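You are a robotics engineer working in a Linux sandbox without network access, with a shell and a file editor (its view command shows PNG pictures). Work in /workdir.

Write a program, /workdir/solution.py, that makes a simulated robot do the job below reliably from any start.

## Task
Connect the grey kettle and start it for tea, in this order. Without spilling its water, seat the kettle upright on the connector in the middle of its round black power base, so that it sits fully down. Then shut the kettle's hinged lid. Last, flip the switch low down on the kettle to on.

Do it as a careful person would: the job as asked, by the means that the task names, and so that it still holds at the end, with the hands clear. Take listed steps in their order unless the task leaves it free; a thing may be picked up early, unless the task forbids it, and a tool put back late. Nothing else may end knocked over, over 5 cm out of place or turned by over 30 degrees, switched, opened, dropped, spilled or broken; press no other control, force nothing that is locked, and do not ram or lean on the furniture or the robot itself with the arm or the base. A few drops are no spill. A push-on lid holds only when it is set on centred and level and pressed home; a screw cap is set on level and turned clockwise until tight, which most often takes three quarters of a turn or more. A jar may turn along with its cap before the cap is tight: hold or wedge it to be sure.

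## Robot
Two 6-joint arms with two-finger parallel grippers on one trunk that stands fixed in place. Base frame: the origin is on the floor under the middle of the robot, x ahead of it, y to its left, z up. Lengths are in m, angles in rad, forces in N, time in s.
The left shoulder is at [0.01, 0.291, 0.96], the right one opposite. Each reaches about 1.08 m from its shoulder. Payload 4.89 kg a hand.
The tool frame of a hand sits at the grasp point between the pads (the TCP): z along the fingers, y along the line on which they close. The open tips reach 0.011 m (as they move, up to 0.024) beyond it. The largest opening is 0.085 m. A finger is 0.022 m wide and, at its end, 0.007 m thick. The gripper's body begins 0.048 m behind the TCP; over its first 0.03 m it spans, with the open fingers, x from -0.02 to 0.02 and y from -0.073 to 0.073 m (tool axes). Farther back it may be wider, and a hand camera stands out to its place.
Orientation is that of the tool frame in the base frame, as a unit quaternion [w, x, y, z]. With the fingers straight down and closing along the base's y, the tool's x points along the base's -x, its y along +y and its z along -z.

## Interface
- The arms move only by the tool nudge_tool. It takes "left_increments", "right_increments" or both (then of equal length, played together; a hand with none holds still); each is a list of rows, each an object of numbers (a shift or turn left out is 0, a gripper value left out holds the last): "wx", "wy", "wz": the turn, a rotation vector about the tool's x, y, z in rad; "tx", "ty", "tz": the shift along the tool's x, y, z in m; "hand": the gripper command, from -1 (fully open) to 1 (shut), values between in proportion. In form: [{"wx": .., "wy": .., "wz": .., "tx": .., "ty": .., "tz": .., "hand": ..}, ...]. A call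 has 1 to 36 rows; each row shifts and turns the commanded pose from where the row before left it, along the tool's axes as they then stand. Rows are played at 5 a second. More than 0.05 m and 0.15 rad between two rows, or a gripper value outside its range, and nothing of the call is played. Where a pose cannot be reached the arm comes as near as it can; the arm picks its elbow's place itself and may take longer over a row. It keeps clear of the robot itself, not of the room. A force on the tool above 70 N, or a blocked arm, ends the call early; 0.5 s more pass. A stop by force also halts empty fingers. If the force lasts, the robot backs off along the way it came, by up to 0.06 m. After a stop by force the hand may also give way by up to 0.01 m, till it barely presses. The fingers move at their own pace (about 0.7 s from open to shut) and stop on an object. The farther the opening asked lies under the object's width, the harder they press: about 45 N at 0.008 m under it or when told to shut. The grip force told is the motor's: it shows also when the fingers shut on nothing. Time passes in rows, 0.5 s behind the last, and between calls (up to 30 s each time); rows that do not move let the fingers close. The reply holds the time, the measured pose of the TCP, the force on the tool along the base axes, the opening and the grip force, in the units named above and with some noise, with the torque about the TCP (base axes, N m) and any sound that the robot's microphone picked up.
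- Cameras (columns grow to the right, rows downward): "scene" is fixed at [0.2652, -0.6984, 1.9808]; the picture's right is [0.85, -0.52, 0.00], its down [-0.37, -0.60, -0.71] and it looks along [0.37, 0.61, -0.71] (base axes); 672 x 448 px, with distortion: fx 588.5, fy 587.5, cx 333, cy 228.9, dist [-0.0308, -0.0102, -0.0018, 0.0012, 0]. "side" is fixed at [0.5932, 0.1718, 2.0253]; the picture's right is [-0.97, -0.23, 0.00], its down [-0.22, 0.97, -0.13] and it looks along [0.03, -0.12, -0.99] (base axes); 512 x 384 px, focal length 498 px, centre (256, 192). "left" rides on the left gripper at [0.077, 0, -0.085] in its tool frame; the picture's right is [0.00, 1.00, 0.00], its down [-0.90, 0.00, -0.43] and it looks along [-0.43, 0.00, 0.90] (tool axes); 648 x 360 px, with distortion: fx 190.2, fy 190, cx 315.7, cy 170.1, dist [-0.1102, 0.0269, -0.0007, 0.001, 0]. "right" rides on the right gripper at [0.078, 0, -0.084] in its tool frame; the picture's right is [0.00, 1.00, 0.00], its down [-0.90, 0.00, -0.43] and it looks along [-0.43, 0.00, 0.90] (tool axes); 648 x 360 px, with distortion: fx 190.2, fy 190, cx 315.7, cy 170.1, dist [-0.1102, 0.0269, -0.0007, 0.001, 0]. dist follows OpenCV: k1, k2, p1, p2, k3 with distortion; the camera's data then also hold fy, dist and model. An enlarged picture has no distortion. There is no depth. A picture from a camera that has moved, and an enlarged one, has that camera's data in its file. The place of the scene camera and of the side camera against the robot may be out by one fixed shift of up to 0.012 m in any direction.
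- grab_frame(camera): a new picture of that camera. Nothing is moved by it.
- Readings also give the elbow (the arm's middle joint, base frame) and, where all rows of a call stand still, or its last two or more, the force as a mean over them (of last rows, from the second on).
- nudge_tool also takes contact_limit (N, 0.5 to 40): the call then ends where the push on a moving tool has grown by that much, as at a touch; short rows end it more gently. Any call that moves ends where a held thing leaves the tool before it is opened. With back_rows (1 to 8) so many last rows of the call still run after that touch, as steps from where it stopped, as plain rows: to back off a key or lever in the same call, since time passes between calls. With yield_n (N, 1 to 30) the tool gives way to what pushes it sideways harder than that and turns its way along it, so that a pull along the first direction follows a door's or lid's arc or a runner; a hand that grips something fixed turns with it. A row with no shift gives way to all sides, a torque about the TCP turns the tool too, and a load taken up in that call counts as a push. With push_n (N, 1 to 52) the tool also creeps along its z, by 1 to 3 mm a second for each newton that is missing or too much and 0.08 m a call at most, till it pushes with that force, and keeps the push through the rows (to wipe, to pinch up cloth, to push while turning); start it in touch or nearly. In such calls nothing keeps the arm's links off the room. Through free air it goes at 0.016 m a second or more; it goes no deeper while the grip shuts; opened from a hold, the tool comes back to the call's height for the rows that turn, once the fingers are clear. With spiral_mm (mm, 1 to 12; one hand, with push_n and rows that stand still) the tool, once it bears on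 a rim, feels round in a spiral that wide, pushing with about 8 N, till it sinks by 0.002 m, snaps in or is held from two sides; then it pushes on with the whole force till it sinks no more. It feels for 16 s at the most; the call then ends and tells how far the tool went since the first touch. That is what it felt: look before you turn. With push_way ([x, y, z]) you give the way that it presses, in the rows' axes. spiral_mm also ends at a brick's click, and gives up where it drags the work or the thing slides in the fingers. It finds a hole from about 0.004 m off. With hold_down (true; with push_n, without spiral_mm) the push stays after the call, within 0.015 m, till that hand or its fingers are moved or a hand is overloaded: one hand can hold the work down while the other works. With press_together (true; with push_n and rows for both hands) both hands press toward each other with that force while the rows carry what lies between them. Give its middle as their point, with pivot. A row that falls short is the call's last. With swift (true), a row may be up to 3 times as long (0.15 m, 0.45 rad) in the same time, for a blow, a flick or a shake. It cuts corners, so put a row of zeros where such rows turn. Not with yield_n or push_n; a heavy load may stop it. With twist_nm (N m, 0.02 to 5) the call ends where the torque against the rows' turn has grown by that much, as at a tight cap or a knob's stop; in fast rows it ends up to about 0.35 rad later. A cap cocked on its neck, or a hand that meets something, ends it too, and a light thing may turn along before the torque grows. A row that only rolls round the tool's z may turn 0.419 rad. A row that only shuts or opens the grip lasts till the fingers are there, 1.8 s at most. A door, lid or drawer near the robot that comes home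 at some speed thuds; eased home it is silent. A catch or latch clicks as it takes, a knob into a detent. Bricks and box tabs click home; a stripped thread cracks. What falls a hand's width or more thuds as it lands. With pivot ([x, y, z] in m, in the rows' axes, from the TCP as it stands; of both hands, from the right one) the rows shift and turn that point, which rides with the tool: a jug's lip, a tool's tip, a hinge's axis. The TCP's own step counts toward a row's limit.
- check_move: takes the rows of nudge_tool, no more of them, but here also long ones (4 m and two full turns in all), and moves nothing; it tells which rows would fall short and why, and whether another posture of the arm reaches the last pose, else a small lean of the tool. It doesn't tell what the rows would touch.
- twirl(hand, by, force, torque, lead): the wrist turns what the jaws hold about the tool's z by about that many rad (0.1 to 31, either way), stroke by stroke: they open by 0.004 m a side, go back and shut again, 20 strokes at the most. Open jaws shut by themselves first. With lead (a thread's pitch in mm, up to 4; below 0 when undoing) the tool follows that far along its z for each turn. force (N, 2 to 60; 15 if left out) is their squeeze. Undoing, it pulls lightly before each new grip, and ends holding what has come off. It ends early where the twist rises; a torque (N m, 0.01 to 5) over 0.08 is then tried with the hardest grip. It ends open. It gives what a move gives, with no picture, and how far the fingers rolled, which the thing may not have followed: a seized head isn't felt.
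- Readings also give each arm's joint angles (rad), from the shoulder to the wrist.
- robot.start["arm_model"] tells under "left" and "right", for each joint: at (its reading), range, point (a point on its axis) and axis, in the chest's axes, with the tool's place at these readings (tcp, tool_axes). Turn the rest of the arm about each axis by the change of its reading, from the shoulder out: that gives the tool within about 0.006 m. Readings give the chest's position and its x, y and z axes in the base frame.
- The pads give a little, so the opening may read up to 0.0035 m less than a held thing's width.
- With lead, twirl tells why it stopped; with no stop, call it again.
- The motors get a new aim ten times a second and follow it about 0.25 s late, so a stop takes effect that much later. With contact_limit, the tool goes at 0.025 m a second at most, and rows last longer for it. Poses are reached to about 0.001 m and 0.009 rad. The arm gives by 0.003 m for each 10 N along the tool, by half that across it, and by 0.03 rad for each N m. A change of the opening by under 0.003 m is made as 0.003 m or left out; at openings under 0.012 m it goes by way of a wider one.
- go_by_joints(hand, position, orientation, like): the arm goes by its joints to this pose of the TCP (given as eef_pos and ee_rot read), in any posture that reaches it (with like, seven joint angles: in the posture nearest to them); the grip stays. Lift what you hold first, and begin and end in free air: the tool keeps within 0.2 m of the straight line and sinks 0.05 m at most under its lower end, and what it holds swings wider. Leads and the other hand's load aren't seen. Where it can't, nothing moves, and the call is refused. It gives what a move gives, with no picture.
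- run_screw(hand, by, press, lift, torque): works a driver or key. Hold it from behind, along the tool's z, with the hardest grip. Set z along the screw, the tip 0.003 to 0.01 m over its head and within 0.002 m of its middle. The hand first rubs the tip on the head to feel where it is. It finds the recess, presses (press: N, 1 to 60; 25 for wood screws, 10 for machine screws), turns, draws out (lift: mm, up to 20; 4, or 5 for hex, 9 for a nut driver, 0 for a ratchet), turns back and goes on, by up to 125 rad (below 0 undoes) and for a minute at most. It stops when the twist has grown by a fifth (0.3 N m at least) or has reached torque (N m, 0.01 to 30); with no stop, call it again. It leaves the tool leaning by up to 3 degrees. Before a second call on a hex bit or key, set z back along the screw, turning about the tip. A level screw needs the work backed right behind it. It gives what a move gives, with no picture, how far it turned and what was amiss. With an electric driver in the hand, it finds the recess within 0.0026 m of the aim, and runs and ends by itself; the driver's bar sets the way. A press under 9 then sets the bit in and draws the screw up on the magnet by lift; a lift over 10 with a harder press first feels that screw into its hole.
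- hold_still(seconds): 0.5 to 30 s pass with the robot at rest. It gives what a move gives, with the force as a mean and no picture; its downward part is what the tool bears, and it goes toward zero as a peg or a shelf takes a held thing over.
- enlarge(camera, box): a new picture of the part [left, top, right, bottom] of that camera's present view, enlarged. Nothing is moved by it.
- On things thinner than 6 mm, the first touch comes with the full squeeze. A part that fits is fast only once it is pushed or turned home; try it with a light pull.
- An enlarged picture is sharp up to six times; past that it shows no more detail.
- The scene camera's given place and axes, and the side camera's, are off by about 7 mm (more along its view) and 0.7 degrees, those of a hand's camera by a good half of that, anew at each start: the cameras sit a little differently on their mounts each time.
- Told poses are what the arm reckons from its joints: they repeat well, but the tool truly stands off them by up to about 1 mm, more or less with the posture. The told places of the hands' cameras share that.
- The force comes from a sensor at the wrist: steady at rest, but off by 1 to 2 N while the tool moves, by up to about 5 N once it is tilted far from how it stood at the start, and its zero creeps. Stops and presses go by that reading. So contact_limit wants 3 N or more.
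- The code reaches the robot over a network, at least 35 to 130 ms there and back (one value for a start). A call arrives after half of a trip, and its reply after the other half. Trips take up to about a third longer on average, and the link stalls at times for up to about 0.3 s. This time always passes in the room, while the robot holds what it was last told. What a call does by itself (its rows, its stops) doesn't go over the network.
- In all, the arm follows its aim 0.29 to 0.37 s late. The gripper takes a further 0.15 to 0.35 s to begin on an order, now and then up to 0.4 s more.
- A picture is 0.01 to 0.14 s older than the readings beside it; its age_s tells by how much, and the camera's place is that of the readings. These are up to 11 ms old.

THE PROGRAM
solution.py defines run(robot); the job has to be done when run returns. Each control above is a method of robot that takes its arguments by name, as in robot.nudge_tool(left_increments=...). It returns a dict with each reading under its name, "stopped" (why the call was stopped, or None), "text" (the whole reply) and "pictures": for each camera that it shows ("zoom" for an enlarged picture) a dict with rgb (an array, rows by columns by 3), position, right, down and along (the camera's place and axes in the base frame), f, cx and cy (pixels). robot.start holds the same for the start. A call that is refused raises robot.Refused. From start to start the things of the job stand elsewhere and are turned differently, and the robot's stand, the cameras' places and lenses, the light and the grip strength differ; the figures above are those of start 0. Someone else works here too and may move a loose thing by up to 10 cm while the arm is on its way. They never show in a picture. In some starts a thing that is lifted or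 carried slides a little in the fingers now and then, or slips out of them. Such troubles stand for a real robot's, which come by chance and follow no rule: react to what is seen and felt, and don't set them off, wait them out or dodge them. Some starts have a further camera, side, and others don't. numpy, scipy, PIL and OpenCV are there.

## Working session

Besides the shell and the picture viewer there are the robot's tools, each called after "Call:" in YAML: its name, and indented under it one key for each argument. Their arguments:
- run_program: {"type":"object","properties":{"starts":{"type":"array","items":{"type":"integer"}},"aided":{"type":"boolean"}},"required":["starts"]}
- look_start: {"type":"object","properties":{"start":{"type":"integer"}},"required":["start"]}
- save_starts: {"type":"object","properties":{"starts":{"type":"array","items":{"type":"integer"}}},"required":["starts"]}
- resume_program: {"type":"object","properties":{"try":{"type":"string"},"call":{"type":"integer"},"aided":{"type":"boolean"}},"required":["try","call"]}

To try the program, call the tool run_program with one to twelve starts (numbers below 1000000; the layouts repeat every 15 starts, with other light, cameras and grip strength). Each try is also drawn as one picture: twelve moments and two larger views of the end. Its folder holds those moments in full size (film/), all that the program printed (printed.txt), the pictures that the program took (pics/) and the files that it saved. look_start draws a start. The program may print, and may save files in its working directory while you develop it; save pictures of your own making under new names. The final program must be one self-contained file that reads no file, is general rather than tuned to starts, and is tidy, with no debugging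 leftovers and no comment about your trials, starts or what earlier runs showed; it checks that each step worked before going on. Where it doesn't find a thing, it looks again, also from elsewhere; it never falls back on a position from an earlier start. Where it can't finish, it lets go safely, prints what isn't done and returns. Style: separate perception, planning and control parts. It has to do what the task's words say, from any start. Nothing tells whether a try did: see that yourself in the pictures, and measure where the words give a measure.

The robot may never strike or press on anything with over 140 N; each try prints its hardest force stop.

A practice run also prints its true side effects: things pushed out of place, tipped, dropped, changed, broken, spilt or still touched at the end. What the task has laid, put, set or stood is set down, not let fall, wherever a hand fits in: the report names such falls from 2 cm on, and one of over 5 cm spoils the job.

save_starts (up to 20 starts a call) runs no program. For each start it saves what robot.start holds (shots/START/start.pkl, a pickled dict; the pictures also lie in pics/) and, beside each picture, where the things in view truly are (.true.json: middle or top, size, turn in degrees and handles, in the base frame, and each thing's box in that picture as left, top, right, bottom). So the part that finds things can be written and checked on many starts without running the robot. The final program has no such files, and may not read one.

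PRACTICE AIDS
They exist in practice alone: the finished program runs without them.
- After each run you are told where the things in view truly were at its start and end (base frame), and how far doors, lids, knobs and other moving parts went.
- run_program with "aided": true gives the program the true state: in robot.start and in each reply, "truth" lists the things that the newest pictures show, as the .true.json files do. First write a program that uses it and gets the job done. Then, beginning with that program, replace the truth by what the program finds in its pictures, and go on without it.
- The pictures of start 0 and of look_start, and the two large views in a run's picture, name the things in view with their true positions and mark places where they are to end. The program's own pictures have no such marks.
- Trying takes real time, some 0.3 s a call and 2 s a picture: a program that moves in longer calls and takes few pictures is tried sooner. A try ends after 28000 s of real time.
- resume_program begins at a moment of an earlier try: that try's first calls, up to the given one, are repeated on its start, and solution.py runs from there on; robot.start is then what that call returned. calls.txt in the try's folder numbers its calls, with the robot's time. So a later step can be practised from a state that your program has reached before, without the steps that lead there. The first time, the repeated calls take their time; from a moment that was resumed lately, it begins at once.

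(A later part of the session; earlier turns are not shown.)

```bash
        views = []
        for place in stations:
            self.left.swing(station(*place), rad(place[1] - place[3]))
            views.append(self.eye.look())
        return views

    def park(self, arm):
        y = -0.5 if arm is self.right else min(0.32, self.room.wall - 0.25)
        arm.swing(leaning((0.3, y, WORKTOP + 0.46), 0.0, 0.0), 0.0)

    def survey(self):
        """Calibrate the camera, measure the worktop's edges and take a first look for the kettle."""
        self.park(self.right)
        views = self.views_from(LANE_STATIONS + FRONT_STATIONS[::-1])
        self.eye.mount, agreeing = calibrate(views)
        if agreeing < 80:
            views = self.views_from(OTHER_STATIONS) + views
            self.eye.mount, agreeing = calibrate(views)
        self.room = next(filter(None, map(measure_room, views[::-1])), None)
        if agreeing < 30 or self.room is None:
            raise Setback("the worktop was not made out")
        kettle, quality = search_kettle(views[-3:])
        self.kettle = kettle if quality > GOOD_FIT else None

    def find_kettle(self):
        for stations in (FRONT_STATIONS, OTHER_STATIONS):
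            views = self.views_from(stations)
            kettle, quality = search_kettle(views)
            if quality < GOOD_FIT or kettle[X] > self.room.front + 0.25:
                kettle, quality = fit(KETTLE, kettle, FLOATING, views, (0.02, 0.014, 0.010, 0.006, 0.004, 0.0025))
            if quality > GOOD_FIT:
                return kettle
        raise Setback("the kettle was not found")

    def find_base(self):
        for stations in (LANE_STATIONS, OTHER_STATIONS):
            base, _ = search_base(self.views_from(stations))
            position, axes = facing(base[:3], rad(27), 0.5)
            self.left.move((np.r_[position[:2], max(position[Z], WORKTOP + 0.39)], axes))
            base, quality = fit(BASE, base, (X, Y), [self.eye.look(BASE, base)])
            if quality > GOOD_FIT:
                self.base, self.lane = base, measure_lane(self.eye.look(), base)
                return
        raise Setback("the power base was not found")

    def check_kettle(self, expected):
        """Measure the kettle again from where the hand is. Returns whether it is about there."""
        kettle, quality = track_kettle([self.eye.look(KETTLE, expected)], expected)
        self.kettle = kettle if quality > GOOD_FIT else None
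        return self.kettle is not None

    def inspect(self):
        """Measure the kettle in the lane, with its tilt and its lid, from high and from low."""
        self.left.set_wrist(flipped=False)
        expected, views = self.kettle, []
        for tilt, distance in ((35, 0.50), (58, 0.46)):
            self.left.move(facing(on_kettle(expected, 0.13 * UP), rad(tilt), distance))
            views.append(self.eye.look(KETTLE, expected))
        kettle, quality = track_kettle(views, expected, FLOATING + (LID,))
        self.kettle = kettle if quality > GOOD_FIT else None
        if self.kettle is None:
            raise Setback("the kettle is not where it was put")
        return views

    # Turning the kettle where it stands

    def turn_kettle(self):
        goal = parking_place(self.kettle, self.room)
        for arm in (self.left, self.right):
            reach = Reach(arm.shoulder, self.room)
            if plan_turn(self.kettle, goal, reach):
                break
        else:
            raise Setback("the kettle's handle is out of reach")
        self.left.set_wrist(flipped=False)
        if arm is self.right:
            self.park(self.left)
        try:
            self.pinch_and_turn(arm, reach, goal)
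        finally:
            if arm is self.right:
                self.kettle = None
                self.park(arm)

    def pinch_and_turn(self, arm, reach, goal):
        def confirm():
            seen = self.kettle
            if arm is self.left and not (self.check_kettle(seen) and apart(self.kettle, seen) < 0.015):
                raise Setback("the kettle has moved")

        turn = plan_turn(self.kettle, goal, reach)
        hover = pinching(self.kettle, turn.descent, HIGH_HOVER, HOVER_OUT)
        arm.swing(hover, turn.descent)
        arm.grip(0.056)
        confirm()
        way_in = [hover] + orbit(self.kettle, turn)
        try:
            if not arm.move(*way_in[1:], speed=0.12):
                raise Setback("the hand was stopped on its way to the handle")
            confirm()
            self.pinch(arm, turn)
        except Setback:
            self.kettle = None
            arm.move(*way_in[::-1], speed=0.12, opening=0.056)
            raise
        offset = arm.pose[0] - pinching(self.kettle, turn.start)[0]
        stroke = [shifted(pose, offset * (1 - i / 8) * (i < 8)) for i, pose in enumerate(turn_stroke(self.kettle, goal, turn))]
        turned = arm.play(stroke, touch=25)
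        arm.grip(0.056)
        outward = -HOVER_OUT * arm.pose[1][:, 2] * [1, 1, 0] / np.sin(rad(18))
        arm.move(shifted(arm.pose, LOW_HOVER * UP + outward), shifted(arm.pose, HIGH_HOVER * UP + outward), speed=0.12)
        self.kettle = None
        if turned and arm is self.left:
            self.check_kettle(goal)

    def pinch(self, arm, turn):
        position = pinching(self.kettle, self.kettle[YAW] + np.pi)[0]
        pose = position, pinching(self.kettle, turn.start)[1]
        if not (arm.move(shifted(pose, 0.045 * UP)) and arm.move(pose, touch=6)):
            raise Setback("the fingers met something over the handle")
        arm.grip(0.0)
        if not 0.015 < arm.opening < 0.034:
            arm.grip(0.056)
            raise Setback("the fingers missed the handle")

    # Carrying the kettle

    def hook(self, in_lane):
        """Put a finger through the handle and lift the kettle to carrying height."""
        arm = self.left
        arm.set_wrist(flipped=True)
        arm.grip(LOOSE.opening)
        if in_lane:
            way_in = way_out(self.kettle)[::-1]
            arrived = arm.move(*way_in, speed=0.12)
        else:
            before = hooking(self.kettle, LOOSE, back=0.11)
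            way_in = [(np.r_[before[0][:2], TRAVEL_HEIGHT], before[1]), before]
            arrived = (arm.move(*way_in, speed=0.15) and self.check_kettle(self.kettle)
                       and arm.move(hooking(self.kettle, LOOSE, back=0.045), exact=True))
        kettle, self.kettle = self.kettle, None
        if not (arrived and arm.move(hooking(kettle, LOOSE), exact=True, touch=5)):
            arm.move(*way_in[::-1], speed=0.1)
            raise Setback("the finger did not get through the handle")
        arm.rest()
        self.empty_force = arm.force
        arm.move(hooking(kettle, SNUG), speed=0.03, opening=SNUG.opening)
        self.kettle, self.held = kettle, compose(inverse(arm.pose), pose_of(kettle))
        arm.move(shifted(arm.aim, (max(CARRY_HEIGHT - kettle[Z], 0.01) + 0.006) * UP), speed=0.03)
        self.check_hold()

    def hanging(self):
        return state_of(compose(self.left.pose, self.held), self.kettle[LID])

    def check_hold(self):
        """Make sure that the hand bears the kettle, and measure how it hangs."""
        self.left.rest(1.0)
        if self.empty_force[2] - self.left.force[2] < 6:
            self.let_go()
            raise Setback("the kettle is not on the hand")
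        expected = self.hanging()
        kettle, quality = fit(KETTLE, expected, FLOATING, [self.eye.look(KETTLE, expected)], (0.005, 0.003, 0.002, 0.0015))
        if quality > GOOD_FIT:
            self.held = compose(inverse(self.left.pose), pose_of(kettle))

    def carry_to(self, state, **options):
        return self.left.move(compose(pose_of(state), inverse(self.held)), exact=True, **options)

    def carry_along(self, route):
        """Returns how many of the route's states were reached."""
        for done, state in enumerate(route):
            arrived = self.carry_to(state, speed=0.05, touch=12)
            self.check_hold()
            if not arrived:
                return done
        return len(route)

    def lower(self, floor):
        """Lower the kettle till it starts to rest. Returns the height of its foot there."""
        state = self.hanging()
        state[Z] = floor - 0.008
        self.carry_to(state, speed=0.012, touch=5)
        return self.hanging()[Z]

    def lower_into_dish(self, goal):
        over = np.r_[goal[:2], WORKTOP + BASE_HEIGHT + 0.006, goal[3:]]
        for _ in range(4):
            self.carry_to(over, speed=0.02, touch=12)
            self.check_hold()
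            if apart(self.hanging(), over) < 0.0012 and tilt_of(self.hanging()) < rad(0.5):
                break
        return abs(self.lower(SEAT) - SEAT) < 0.0035

    def let_go(self):
        """Take the finger out of the handle of the resting kettle and go up."""
        kettle, self.held = self.hanging(), None
        for _ in range(3):
            if self.left.move(hooking(kettle, LOOSE), speed=0.02, opening=LOOSE.opening):
                break
        clear, *rest = way_out(kettle)
        self.left.move(clear, speed=0.04)
        self.left.move(*rest, speed=0.15)
        self.kettle = None
        return kettle

    def put_back(self, route):
        """Carry the kettle back along its route and stand it on the worktop."""
        self.carry_to(np.r_[self.hanging()[:2], CARRY_HEIGHT, self.hanging()[3:]], speed=0.03)
        self.carry_along(route[::-1])
        self.lower(WORKTOP)
        self.let_go()

    def carry_to_base(self):
        self.find_base()
        goal = upright(self.base[X], self.base[Y], SEAT, seating_yaw(self.base, self.lane))
        self.hook(in_lane=False)
        route = carry_route(self.kettle, goal)
        done = self.carry_along(route)
        if done < len(route) or not self.lower_into_dish(goal):
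            self.put_back(route[:max(done, 1)])
            raise Setback("the kettle did not go down into the base")
        self.kettle = self.let_go()
        self.inspect()

    def carry_off_base(self):
        start = self.kettle
        self.hook(in_lane=True)
        self.put_back(carry_route(parking_place(start, self.room), start))

    # The three steps; each returns whether its result was seen, and is repeated if it was not

    def seat_kettle(self):
        if self.room is None:
            self.survey()
        if self.kettle is None:
            self.kettle = self.find_kettle()
        if self.base is not None and apart(self.kettle, self.base) < 0.13:
            self.inspect()
            if not is_seated(self.kettle, self.base):
                self.carry_off_base()
        elif abs(wrap(self.kettle[YAW] - pickup_yaw(self.kettle[Y]))) > rad(18):
            self.turn_kettle()
        else:
            self.carry_to_base()
        return self.kettle is not None and self.base is not None and is_seated(self.kettle, self.base)

    def shut_lid(self, force):
        arm, tilt = self.left, rad(52)
        arm.grip(0.0)
        if self.kettle is None:
            self.kettle = self.find_kettle()
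            self.inspect()
        if self.kettle[LID] > rad(20):
            knob, outward = knob_top(self.kettle), unit(self.kettle[YAW])
            before = touching(knob + 0.03 * outward, 0.0, tilt)
            arm.move(before)
            arm.move(shifted(before, -0.075 * outward), touch=12)
            arm.rest(1.5)
            arm.move(shifted(before, 0.03 * UP))
            self.inspect()
        if self.kettle[LID] < rad(20):
            knob = touching(knob_top(self.kettle), 0.0, tilt)
            arm.move(shifted(knob, 0.05 * UP), shifted(knob, 0.008 * UP))
            arm.move(shifted(knob, -0.018 * UP), speed=0.007, touch=force)
            arm.move(shifted(knob, 0.05 * UP), speed=0.1)
            self.inspect()
        return lid_is_shut(self.kettle)

    def switch_on(self, force):
        arm = self.left
        if self.kettle is None:
            self.kettle = self.find_kettle()
            self.inspect()
        heading = np.clip(wrap(self.kettle[YAW] + SWITCH_BEARING + np.pi), rad(-8), rad(20))
        paddle = touching(paddle_top(self.kettle), heading, rad(32))
        above = shifted(paddle, [-0.06, 0.0, 0.26])
        arm.move(above, shifted(paddle, 0.05 * UP), shifted(paddle, 0.012 * UP), speed=0.15)
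        arm.move(shifted(paddle, -(0.008 + 0.0002 * force) * UP), speed=0.01, touch=force)
        arm.move(shifted(paddle, 0.05 * UP), above, speed=0.15)
        return any([lamp_is_lit(view, self.kettle) for view in self.inspect()])

    def clear_hands(self):
        if self.held is not None:
            self.lower(WORKTOP)
            self.let_go()
        if not self.left.flipped:
            self.left.swing(POINTING[0], 0.0)


def attempt(tries):
    """Run the tries in turn till one reports success."""
    for one_try in tries:
        try:
            if one_try():
                return True
        except Setback as setback:
            print("Setback:", setback)
    return False


def run(robot):
    job = Job(robot)
    steps = [("seat the kettle on its base", [job.seat_kettle] * 12),
             ("shut the lid", [lambda force=force: job.shut_lid(force) for force in (20, 30, 40, 40)]),
             ("switch the kettle on", [lambda force=force: job.switch_on(force) for force in (18, 24, 32)])]
    try:
        while steps and attempt(steps[0][1]):
            steps.pop(0)
    except robot.Refused as refusal:
        print("The robot refused a move:", refusal)
    job.clear_hands()
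    print("Not done: " + "; ".join(name for name, _ in steps) if steps else "The kettle is seated, shut and on.")
EOF
cat > z_dev.py <<'EOF'


# ---- dev wrapper
import pickle, time
_run = run
def run(robot):
    TT = {}; DATA = []; clock = [0.0]
    def tk():
        if 'kettle' not in TT: return None
        A=[[0.0315,0,0.098],[0.1248,0,0.113]];B=[TT['kettle']['centre'],TT['kettle']['handles'][0]]
        if 'kettle lid' in TT: A.append([0.0615,0,0.199]);B.append(TT['kettle lid']['pivot'])
        if 'kettle switch' in TT: A.append([0.036,-0.0624,0.022]);B.append(TT['kettle switch']['pivot'])
        A=np.array(A);B=np.array(B)
        R=yawed(rad(TT['kettle']['yaw'])) if len(A)<3 else Rotation.align_vectors(B-B.mean(0),A-A.mean(0))[0].as_matrix()
        return state_of((B.mean(0)-R@A.mean(0),R),rad(TT.get('kettle lid',{}).get('now',82)))
    def fs(s): return 'None' if s is None else '[%.1f %.1f %.1f|%.1f %.1f %.1f|%.1f]'%(*(s[:3]*1e3),*np.degrees([wrap(s[3]),*s[4:]]))
    def err(s): 
        t=tk(); return '' if s is None or t is None else ' err'+fs(s-t)
    log=open('log.txt','w')
    def P(*a): print('%5.1f'%clock[0],*a,file=log,flush=True)
    class R:
        Refused=robot.Refused; start=robot.start
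        def __getattr__(s,n):
            def f(**k):
                r=getattr(robot,n)(**k); clock[0]=r.get('t',clock[0])
                new={t['name']:t for t in r.get('truth',[])}
                if 'kettle' in new: TT.pop('kettle lid',0); TT.pop('kettle switch',0)
                TT.update(new)
                if r.get('stopped'): P('   stop:',r['stopped'][:110],'F',r.get('left_contact_force'))
                for l in r['text'].split('\n'):
                    if any(w in l for w in('sound','short','heard','click','thud')): P('   text:',l[:160])
                return r
            return f
    G=globals()
    _look=Eye.look
    def look(s,*a):
        v=_look(s,*a); DATA.append(dict(pic=dict(rgb=v.rgb.astype(np.uint8),position=v.told_origin,right=v.told_axes[0],down=v.told_axes[1],along=v.told_axes[2],f=v.f,cx=v.centre[0],cy=v.centre[1]),tool=v.tool,opening=s.arm.opening,mount=s.mount,truth=tk(),tag=stack[-1],t=clock[0],expect=a[1] if a else None,base=TT.get('kettle base',{}).get('centre'))); v.n=len(DATA)-1; return v
    Eye.look=look; stack=['']; depth=[0]
    def wrapf(n,show):
        f=G[n]
        def g(*a,**k):
            depth[0]+=1; r=f(*a,**k); depth[0]-=1
            if not depth[0]: P('  ',n,show(r,a))
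            return r
        G[n]=g
    kq=lambda r,a:fs(r[0])+' q%.2f'%r[1]+err(r[0])+' #%d'%(len(DATA)-1)
    bq=lambda r,a:'%s q%.2f err %s'%((r[0][:2]*1e3).round(1),r[1],((r[0][:2]-TT['kettle base']['centre'][:2])*1e3).round(1) if 'kettle base' in TT else '')
    wrapf('search_kettle',kq); wrapf('track_kettle',kq); wrapf('search_base',bq); wrapf('fit',lambda r,a:bq(r,a) if a[0] is BASE else kq(r,a))
    wrapf('calibrate',lambda r,a:'%s n%d'%((r[0]*1e3).round(1),r[1])); wrapf('measure_room',lambda r,a:np.round(r,3) if r else r); wrapf('measure_lane',lambda r,a:np.round(r,3))
    wrapf('seating_yaw',lambda r,a:np.degrees(r).round()); wrapf('plan_turn',lambda r,a:r and np.degrees(r).round()); wrapf('lamp_is_lit',lambda r,a:r)
    for n in [n for n in vars(Job) if not n.startswith('_') and n not in('hanging','carry_to','views_from')]:
        def mk(n,f):
            def g(s,*a,**k):
                stack.append(n)
                if n not in('check_hold','check_kettle'): P(n)
                if n=='check_hold' and tk() is not None: s.left.rest(); P('     blind',err(s.hanging()))
                try: r=f(s,*a,**k)
                except Setback as e: P('   !!',n,e); raise
                finally: stack.pop()
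                if n=='lower': P('   foot',round(r,4),'true',fs(tk()),'F',s.left.force)
                if n=='let_go': P('   left at',fs(tk()))
                if n=='pinch': P('   width',a[0].opening)
                return r
            return g
        setattr(Job,n,mk(n,getattr(Job,n)))
    try: _run(R())
    finally: pickle.dump(DATA,open('data.pkl','wb'))
EOF
cat > mk.sh <<'EOF'
#!/bin/sh
cd /workdir/src; cat a_head.py b_see.py c_plan.py d_ctl.py e_job.py > core.py
if [ "$1" = final ]; then cp core.py ../solution.py; else cat core.py z_dev.py > ../solution.py; fi
EOF
chmod +x mk.sh; ./mk.sh; cat > t_plan.py <<'EOF'
import sys; sys.path.append('../dev')
from core import *
import lib,pickle,ds
s=pickle.load(open('../shots/0/start.pkl','rb')); k=lib.Kin(s,'left')
for P,f in((POINTING,0),(FLIPPED,1)): print(P[0][0],lib.ik2(k,*P[0],f))
qa,qb=lib.ik2(k,*POINTING[0],0),lib.ik2(k,*FLIPPED[0],1)
for u in np.linspace(0,1,7):
    p,R,Pt,_=k.fk(qa+u*(qb-qa)); print(p.round(2),R[:,2].round(2),'cam',(p+R@[0.097,0,-0.1]).round(2),'w1',Pt[3].round(2))
for place in FRONT_STATIONS+LANE_STATIONS+OTHER_STATIONS:
    q=lib.ik2(k,*station(*place),0); print(place,q,k.fk(q)[2][3].round(2))
for i in range(15):
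    D,T=ds.survey(i); K=lib.kpose({a.split()[-1]:v for a,v in T.items() if a.startswith('kettle')}); K=state_of(K,LID_OPEN)
    xf={0:.44,8:.44,12:.44,3:.34,5:.34,7:.34,9:.34,11:.34}.get(i,.39); room=Room(xf,0.625 if i==5 else 0.575)
    goal=parking_place(K,room); t=plan_turn(K,goal,Reach(np.array([0.06,0.42,0.96]),room))
    B=T['kettle base']['centre']; lane=Lane(room.wall-0.18,room.wall-0.482); g=upright(*B[:2],SEAT,seating_yaw(B,lane))
    poses=[hooking(goal,LOOSE,0.11)]+[hooking(s,SNUG) for s in carry_route(goal,g)]+way_out(g)
    Q=[lib.ik2(k,*p,1) for p in poses]; ok=all(q is not None for q in Q)
    print(i,K[:2].round(3),'->',goal[:2].round(3),np.degrees([K[3],goal[3],g[3]]).round(),t and np.degrees(t).round(),ok and (np.array(Q)[:,[2,4]].min(0).round(2),np.array(Q)[:,[2,4]].max(0).round(2),max(k.fk(q)[2][3][1] for q in Q).round(3)))
    for p in(facing(np.array(B),rad(27),0.5),facing(g[:3]+0.13*UP,rad(35),0.5),facing(g[:3]+0.13*UP,rad(58),0.46),touching(g[:3]+[0.01,0.01,0.275],0,rad(52))):
        if not Reach(np.array([0.06,0.42,0.96]),room).allows(p): print('   far',p[0])
EOF
python t_plan.py
```

```text
[0.34 0.1  1.38] [ 0.6404 -0.1758  1.1918  1.2709  1.7566  0.6169]
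[0.403  0.0574 1.3706] [ 0.2943 -0.326   1.5521 -0.4632 -1.0828 -0.5618]
[0.34 0.1  1.38] [ 0.31 -0.   -0.95] cam [0.22 0.1  1.45] w1 [0.26 0.26 1.58]
[0.23 0.06 1.33] [-0.21 -0.2  -0.96] cam [0.16 0.1  1.45] w1 [0.27 0.27 1.57]
[0.15 0.02 1.36] [-0.59 -0.46 -0.67] cam [0.13 0.09 1.47] w1 [0.27 0.29 1.56]
[ 0.14 -0.03  1.42] [-0.62 -0.74 -0.25] cam [0.14 0.08 1.51] w1 [0.28 0.3  1.54]
[ 0.21 -0.05  1.46] [-0.29 -0.96  0.07] cam [0.18 0.07 1.52] w1 [0.28 0.32 1.53]
[ 0.32 -0.03  1.44] [ 0.24 -0.96  0.12] cam [0.24 0.07 1.51] w1 [0.28 0.33 1.51]
[0.4  0.06 1.37] [ 0.7 -0.7 -0.1] cam [0.31 0.09 1.47] w1 [0.28 0.35 1.5 ]
((0.34, 0.1, 0.48), 0, 18, 0) [ 0.6404 -0.1758  1.1918  1.2709  1.7566  0.6169] [0.26 0.26 1.58]
((0.45, 0.22, 0.48), -60, 20, 0) [-0.0166 -0.1927  1.1895  1.1719  1.2672 -1.0366] [0.31 0.42 1.59]
((0.4, 0.03, 0.44), 45, 30, 0) [0.8285 0.1669 0.9469 1.0889 2.0939 1.621 ] [0.34 0.1  1.55]
((0.66, 0.2, 0.44), 0, 20, 0) [0.1613 0.2212 0.932  1.4983 1.6259 0.152 ] [0.5  0.34 1.53]
((0.6, 0.2, 0.44), 0, 28, 80) [ 0.1931 -0.0013  1.2545  1.7342  1.6612 -1.2249] [0.42 0.34 1.51]
((0.52, 0.05, 0.46), 20, 35, 0) [0.6479 0.1309 1.071  1.5651 2.0735 0.9031] [0.39 0.16 1.52]
((0.42, 0.05, 0.48), -40, 15, 0) [ 0.5133  0.004   1.0216  1.2833  1.5233 -0.1783] [0.35 0.25 1.59]
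((0.55, 0.26, 0.46), -10, 25, 0) [ 0.0209 -0.1375  1.2976  1.5921  1.5062 -0.1391] [0.36 0.41 1.54]
0 [ 0.634 -0.021] -> [ 0.59  -0.021] [ 163. -141. -145.] [-17. -17.  39.] (array([ 0.93, -1.54]), array([ 2.19, -0.56]), np.float64(0.442))
1 [0.463 0.086] -> [0.49  0.086] [   8. -123. -131.] [-172. -172.   57.] (array([ 0.99, -1.75]), array([ 2.36, -0.83]), np.float64(0.423))
2 [0.549 0.187] -> [0.54  0.155] [ -19. -112. -145.] [ 98. 158.  68.] (array([ 1.15, -1.84]), array([ 2.32, -0.54]), np.float64(0.443))
3 [0.485 0.141] -> [0.485 0.141] [ -25. -114. -137.] [106. 151.  66.] (array([ 1.51, -1.96]), array([ 2.36, -0.7 ]), np.float64(0.43))
4 [0.463 0.169] -> [0.49  0.155] [ -53. -112. -131.] [127. 127.  68.] (array([ 1.22, -1.98]), array([ 2.36, -0.83]), np.float64(0.423))
5 [0.454 0.05 ] -> [0.454 0.05 ] [ 120. -129. -124.] [-60. -60.  51.] (array([ 1.33, -1.77]), array([ 2.38, -0.78]), np.float64(0.464))
6 [0.464 0.059] -> [0.49  0.059] [ -38. -127. -124.] [ 81. 141.  53.] (array([ 1.28, -1.76]), array([ 2.35, -0.99]), np.float64(0.41))
7 [0.473 0.071] -> [0.473 0.071] [ -86. -125. -124.] [94. 94. 55.] (array([ 1.18, -1.81]), array([ 2.36, -0.98]), np.float64(0.414))
8 [ 0.578 -0.075] -> [ 0.578 -0.06 ] [ 130. -149. -127.] [-50. -50.  31.] (array([ 0.92, -1.63]), array([ 2.16, -0.92]), np.float64(0.416))
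9 [0.581 0.118] -> [0.49  0.118] [  96. -118. -124.] [-84. -84.  62.] (array([ 1.36, -1.86]), array([ 2.36, -0.96]), np.float64(0.42))
10 [0.602 0.079] -> [0.54  0.079] [ 110. -124. -135.] [-70. -70.  56.] (array([ 1.05, -1.63]), array([ 2.31, -0.75]), np.float64(0.428))
11 [0.515 0.007] -> [0.49  0.007] [ 179. -136. -136.] [-1. -1. 44.] (array([ 1.57, -1.72]), array([ 2.34, -0.72]), np.float64(0.431))
12 [0.589 0.194] -> [0.589 0.155] [  -7. -112. -128.] [-135. -180.   68.] (array([ 0.63, -1.73]), array([ 2.27, -0.9 ]), np.float64(0.417))
   far [0.8883 0.24   1.2944]
   far [0.8365 0.24   1.4032]
   far [1.0483 0.25   1.2141]
13 [ 0.514 -0.075] -> [ 0.514 -0.06 ] [  61. -149. -145.] [-119. -119.   31.] (array([ 1.15, -1.64]), array([ 2.27, -0.54]), np.float64(0.443))
14 [0.568 0.145] -> [0.54  0.145] [-121. -113. -124.] [59. 59. 67.] (array([ 1.25, -1.83]), array([ 2.32, -0.96]), np.float64(0.421))
```

```bash
cd /workdir && ls && cat mk.sh && wc -l src/*.py && cat src/a_head.py src/b_see.py
```

```text
dev
mont.py
pics
runs
shots
solution.py
src
start0
summ.py
viewcat: mk.sh: No such file or directory
```

```bash
cd /workdir && cat src/c_plan.py src/d_ctl.py
```

```text
# ------------------------------------------------------------------------------------------------
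# Planning
# ------------------------------------------------------------------------------------------------

WRIST_BEHIND_TCP, WRIST_LINK, WRIST_ASIDE = 0.242, 0.100, 0.134
ARM_REACH, ROLL_RANGE = 0.805, rad(171)
FINGERTIP = np.array([0.011, 0.0, 0.0235])  # the edge of the shut tips that leads when they lean
CARRY_HEIGHT = WORKTOP + BASE_HEIGHT + 0.017
TRAVEL_HEIGHT = WORKTOP + 0.43

# How the fingers sit in the handle: the TCP's place in the kettle's x and z, the roll and the opening.
Hold = namedtuple("Hold", "out height roll opening")
LOOSE = Hold(0.127, 0.131, rad(61), 0.068)
SNUG = Hold(0.1215, 0.130, rad(44), 0.062)


def leaning(position, heading, tilt, roll=0.0):
    """The tool pose that leans by tilt from straight down, pointing toward heading."""
    axes = yawed(heading) @ rotation([0, -tilt, 0]) @ np.diag([-1.0, 1.0, -1.0]) @ yawed(roll)
    return np.array(position, float), axes


def facing(target, tilt, distance):
    """The tool pose whose camera sees the target from the front, clear of the fingers."""
    return compose(leaning(target, 0.0, tilt), (np.array([-0.03, 0.0, 0.085 - distance]), np.eye(3)))


def touching(point, heading, tilt):
    """The tool pose that has its shut fingertips at the point."""
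    return compose(leaning(point, heading, tilt), (-FINGERTIP, np.eye(3)))


def hooking(kettle, hold, back=0.0, swing=0.0):
    """The tool pose with one finger through the handle from the side, or drawn back from there."""
    x = np.array([np.cos(hold.roll), 0.0, np.sin(hold.roll)])
    z = np.array([0.0, 1.0, 0.0])
    axes = rotation([-rad(6), 0, 0]) @ np.c_[x, np.cross(z, x), z]
    position = np.array([hold.out, 0.0, hold.height]) + (0.004 - back) * axes[:, 2]
    return compose(pose_of(kettle), (position, yawed(swing) @ axes))


def way_out(kettle):
    """From the loose hold out of the handle and back toward the robot, with the wrist swung in."""
    clear = hooking(kettle, LOOSE, back=0.046, swing=rad(12))
    beside = shifted(clear, [-0.08, -0.025, 0.04])
    above = np.array([min(beside[0][X], 0.7), beside[0][Y], TRAVEL_HEIGHT])
    return [clear, beside, (above, clear[1])]


def pickup_yaw(y):
    """The kettle's yaw at which the hooking wrist stays between the robot's shoulder and its mast."""
    yaws = rad(np.arange(-155, -99))
    wrist = y + SNUG.out * np.sin(yaws) - (WRIST_BEHIND_TCP + 0.1) * np.cos(yaws)
    return yaws[np.argmin(np.abs(wrist - 0.17))]


def seating_yaw(base, lane):
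    """The kettle's yaw on the base that leaves most room to the handle and to the wrist."""
    yaws = rad(np.arange(-152, -123))
    handle_room = base[Y] + 0.128 * np.sin(yaws) - 0.012 - lane.right
    wrist_room = lane.left - (base[Y] + SNUG.out * np.sin(yaws) - WRIST_BEHIND_TCP * np.cos(yaws) + 0.065)
    return yaws[np.argmax(np.minimum(handle_room, wrist_room))]


def parking_place(kettle, room):
    """The nearest state in which the kettle can be turned freely and then hooked."""
    x = np.clip(kettle[X], room.front + 0.10, room.front + 0.15)
    y = np.clip(kettle[Y], -0.06, room.wall - 0.42)
    return upright(x, y, WORKTOP, pickup_yaw(y), kettle[LID])


def carry_route(start, goal):
    """The kettle's states from over its start, along the free front strip and up the lane."""
    x = min(start[X] - 0.015, goal[X])
    route = [upright(x, start[Y], CARRY_HEIGHT, start[YAW]),
             upright(x, goal[Y], CARRY_HEIGHT, pickup_yaw(goal[Y] - 0.05))]
    if goal[X] > x + 0.2:
        route.append(upright(x + 0.15, goal[Y], CARRY_HEIGHT, goal[YAW]))
    return route + [upright(goal[X], goal[Y], CARRY_HEIGHT, goal[YAW])]


def pinching(axis, heading, height=0.0, out=0.0):
    """The tool pose that pinches the handle's top corner from above, pointing toward the axis."""
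    position = np.array([axis[X], axis[Y], WORKTOP + 0.172 + height]) - (0.118 + out) * unit(heading)
    return leaning(position, heading, rad(18))


class Reach:
    """What an arm can do with its tool pointing downward."""

    def __init__(self, shoulder, room):
        self.shoulder, self.room = shoulder, room
        self.side = np.sign(shoulder[Y])

    def bearing(self, pose):
        """The direction of the arm's upright plane."""
        wrist = pose[0] - WRIST_BEHIND_TCP * pose[1][:, 2] - self.shoulder
        aside = WRIST_ASIDE / max(np.hypot(wrist[X], wrist[Y]), WRIST_ASIDE)
        return np.arctan2(wrist[Y], wrist[X]) + self.side * np.arcsin(aside)

    def allows(self, pose):
        normal = unit(self.bearing(pose) + np.pi / 2)
        link = np.cross(pose[1][:, 2], normal)
        forearm_end = (pose[0] - WRIST_BEHIND_TCP * pose[1][:, 2] - WRIST_LINK * link / np.linalg.norm(link)
                       + self.side * WRIST_ASIDE * normal)
        return np.linalg.norm(forearm_end - self.shoulder) < ARM_REACH and forearm_end[Y] < self.room.wall - 0.07


# The tool's heading where it comes down beside the lid, where it grips and where it lets go.
Turn = namedtuple("Turn", "descent start end")
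HIGH_HOVER, LOW_HOVER, HOVER_OUT = 0.18, 0.06, 0.012


def turn_stroke(kettle, goal, turn):
    """The tool's poses while it turns the kettle and, early in the stroke, slides it to the goal."""
    count = int(max(abs(turn.end - turn.start) / rad(5), apart(kettle, goal) / 0.004)) + 4
    shares = np.linspace(0, 1, count)
    slid = np.minimum(1, shares * max(1, abs(turn.end - turn.start) / rad(60)))
    return [pinching(kettle + s * (goal - kettle), turn.start + share * (turn.end - turn.start))
            for share, s in zip(shares, slid)]


def orbit(kettle, turn):
    """The tool's poses low round the lid, from where it came down to over the handle."""
    headings = np.linspace(turn.descent, turn.start, int(abs(turn.descent - turn.start) / rad(15)) + 2)
    return [pinching(kettle, heading, LOW_HOVER, HOVER_OUT) for heading in headings]


def plan_turn(kettle, goal, reach):
    """A turn to the goal within the arm's reach and its roll joint's range, or None."""
    end = wrap(goal[YAW] + np.pi)
    nearest = end + wrap(kettle[YAW] + np.pi - end)
    for heading in (nearest, nearest - 2 * np.pi * np.sign(nearest - end)):
        bearing = reach.bearing(pinching(kettle, heading))
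        start = np.clip(heading, bearing - ROLL_RANGE, bearing + ROLL_RANGE)
        if abs(start - heading) > rad(10):
            continue
        for descent in start + np.sign(end - start) * rad(np.arange(0, 121, 15)):
            turn = Turn(descent, start, end)
            poses = [pinching(kettle, descent, HIGH_HOVER, HOVER_OUT)] + orbit(kettle, turn) + turn_stroke(kettle, goal, turn)
            if all(reach.allows(pose) for pose in poses):
                return turn
    return None


# ------------------------------------------------------------------------------------------------
# Control
# ------------------------------------------------------------------------------------------------

ROW_TIME, MAX_ROWS = 0.2, 36
WIDE_BOX = [170, 5, 462, 240]

# The wrist works pointing down, or flipped so that the tool lies level under the forearm.
# It changes between the two high up, near the robot: (pose, joint angles near that posture).
POINTING = leaning((0.34, 0.10, WORKTOP + 0.48), 0.0, rad(18)), [0.6, -0.3, 0.0, 1.4, 1.4, 1.7, 0.6]
FLIPPED = hooking(upright(0.49, 0.15, WORKTOP + 0.34, rad(-135)), LOOSE), [0.0, -0.4, 0.0, 1.5, -0.4, -0.8, -0.6]


def read_pose(reply, side):
    w, x, y, z = reply[side + "_ee_rot"]
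    return np.array(reply[side + "_eef_pos"], float), Rotation.from_quat([x, y, z, w]).as_matrix()


def eased(start, end, speed):
    """Poses from start to end, one for each row, that set off and arrive softly."""
    shift, turn = end[0] - start[0], rotation_vector(start[1].T @ end[1])
    count = int(max(np.linalg.norm(shift) / speed, np.linalg.norm(turn) / min(0.7, 10 * speed)) / ROW_TIME) + 3
    pace = np.minimum(np.minimum(np.arange(1, count + 1), np.arange(count, 0, -1)), 3)
    return [(start[0] + share * shift, start[1] @ rotation(share * turn)) for share in np.cumsum(pace) / pace.sum()]


class Arm:
    """One arm: its last readings, and the pose that its rows have commanded so far (aim)."""

    def __init__(self, robot, side):
        self.robot, self.side, self.flipped = robot, side, False
        start = robot.start
        first_joint = np.array(start["arm_model"][side]["point"][0])
        self.shoulder = np.array(start["chest position"]) + first_joint @ np.array(start["chest axes"])
        self.read(start)
        self.aim = self.pose

    def read(self, reply):
        self.pose = read_pose(reply, self.side)
        self.force = np.array(reply[self.side + "_contact_force"])
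        self.opening = reply[self.side + "_width"]
        self.joints = reply[self.side + "_joint angles"]

    def play(self, aims, opening=None, touch=None):
        """Command the poses, one a row. Returns whether the arm got to the last."""
        options = {} if touch is None else {"contact_limit": touch}
        for first in range(0, len(aims), MAX_ROWS):
            rows = []
            for aim in aims[first:first + MAX_ROWS]:
                shift, turn = compose(inverse(self.aim), aim)
                rows.append(dict(zip(("tx", "ty", "tz", "wx", "wy", "wz"), map(float, np.r_[shift, rotation_vector(turn)]))))
                self.aim = aim
            if opening is not None:
                rows[0]["hand"] = float(1 - 2 * opening / FULL_OPENING)
            reply = self.robot.nudge_tool(**{self.side + "_increments": rows}, **options)
            self.read(reply)
            if reply["stopped"] or np.linalg.norm(self.aim[0] - self.pose[0]) > 0.015:
                self.aim = self.pose
                return False
        return True

    def move(self, *poses, speed=0.2, exact=False, **options):
        """Go through the poses. An exact move makes up for how far the arm now sags under its aim."""
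        sag = compose(inverse(self.pose), self.aim)
        aims = [self.aim]
        for pose in poses:
            aims += eased(aims[-1], compose(pose, sag) if exact else pose, speed)
        return self.play(aims[1:], **options)

    def grip(self, opening):
        self.play([self.aim], opening=opening)

    def rest(self, seconds=0.5):
        self.read(self.robot.hold_still(seconds=seconds))

    def swing(self, pose, heading):
        """Go to a downward pose, rolling the way that keeps the last joint within its range."""
        now = np.sign(self.shoulder[Y]) * (self.joints[-1] - self.joints[0])
        shares = np.linspace(0, 1, int(abs(heading - now) / rad(100)) + 2)[1:-1]
        between = [leaning(self.pose[0] + s * (pose[0] - self.pose[0]), now + s * (heading - now), 0.0) for s in shares]
        return self.move(*between, pose)

    def set_wrist(self, flipped):
        """From high up, change between the wrist's two postures."""
        if flipped == self.flipped:
            return
        self.move((FLIPPED if self.flipped else POINTING)[0])
        (position, axes), like = FLIPPED if flipped else POINTING
        x, y, z, w = map(float, Rotation.from_matrix(axes).as_quat())
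        self.read(self.robot.go_by_joints(hand=self.side, position=position.tolist(), orientation=[w, x, y, z], like=like))
        self.aim, self.flipped = self.pose, self.joints[-2] < 0


class Eye:
    """The camera on an arm."""

    def __init__(self, robot, arm):
        self.robot, self.arm, self.mount = robot, arm, np.zeros(6)
        self.lens = robot.start["pictures"][arm.side]
        axes = np.array([self.lens[name] for name in ("right", "down", "along")]).T
        self.in_tool = compose(inverse(arm.pose), (np.array(self.lens["position"]), axes))

    def box_round(self, points):
        origin, axes = compose(self.arm.pose, self.in_tool)
        local = (points - origin) @ axes
        slopes = np.clip(local[:, :2] / np.maximum(local[:, 2:], 0.01), -1.4, 1.4)
        k1, k2 = self.lens["dist"][:2] if "dist" in self.lens else (0.0, 0.0)
        square = (slopes ** 2).sum(axis=1, keepdims=True)
        pixels = self.lens["f"] * slopes * (1 + k1 * square + k2 * square ** 2) + [self.lens["cx"], self.lens["cy"]]
        limit = [self.lens["rgb"].shape[1], WIDE_BOX[3]]
        low = np.clip(pixels.min(axis=0) - 14, 0, np.subtract(limit, 60))
        high = np.clip(pixels.max(axis=0) + 14, low + 60, limit)
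        return [int(value) for value in np.r_[low, high]]

    def look(self, model=None, state=None):
        """A view of all that the fingers leave free, or one enlarged round a thing."""
        self.arm.rest()
        box = WIDE_BOX if model is None else self.box_round(np.vstack(model.pieces(state)))
        picture = self.robot.enlarge(camera=self.arm.side, box=box)["pictures"]["zoom"]
        return View(picture, self.arm.pose, self.arm.opening, self.mount)
```

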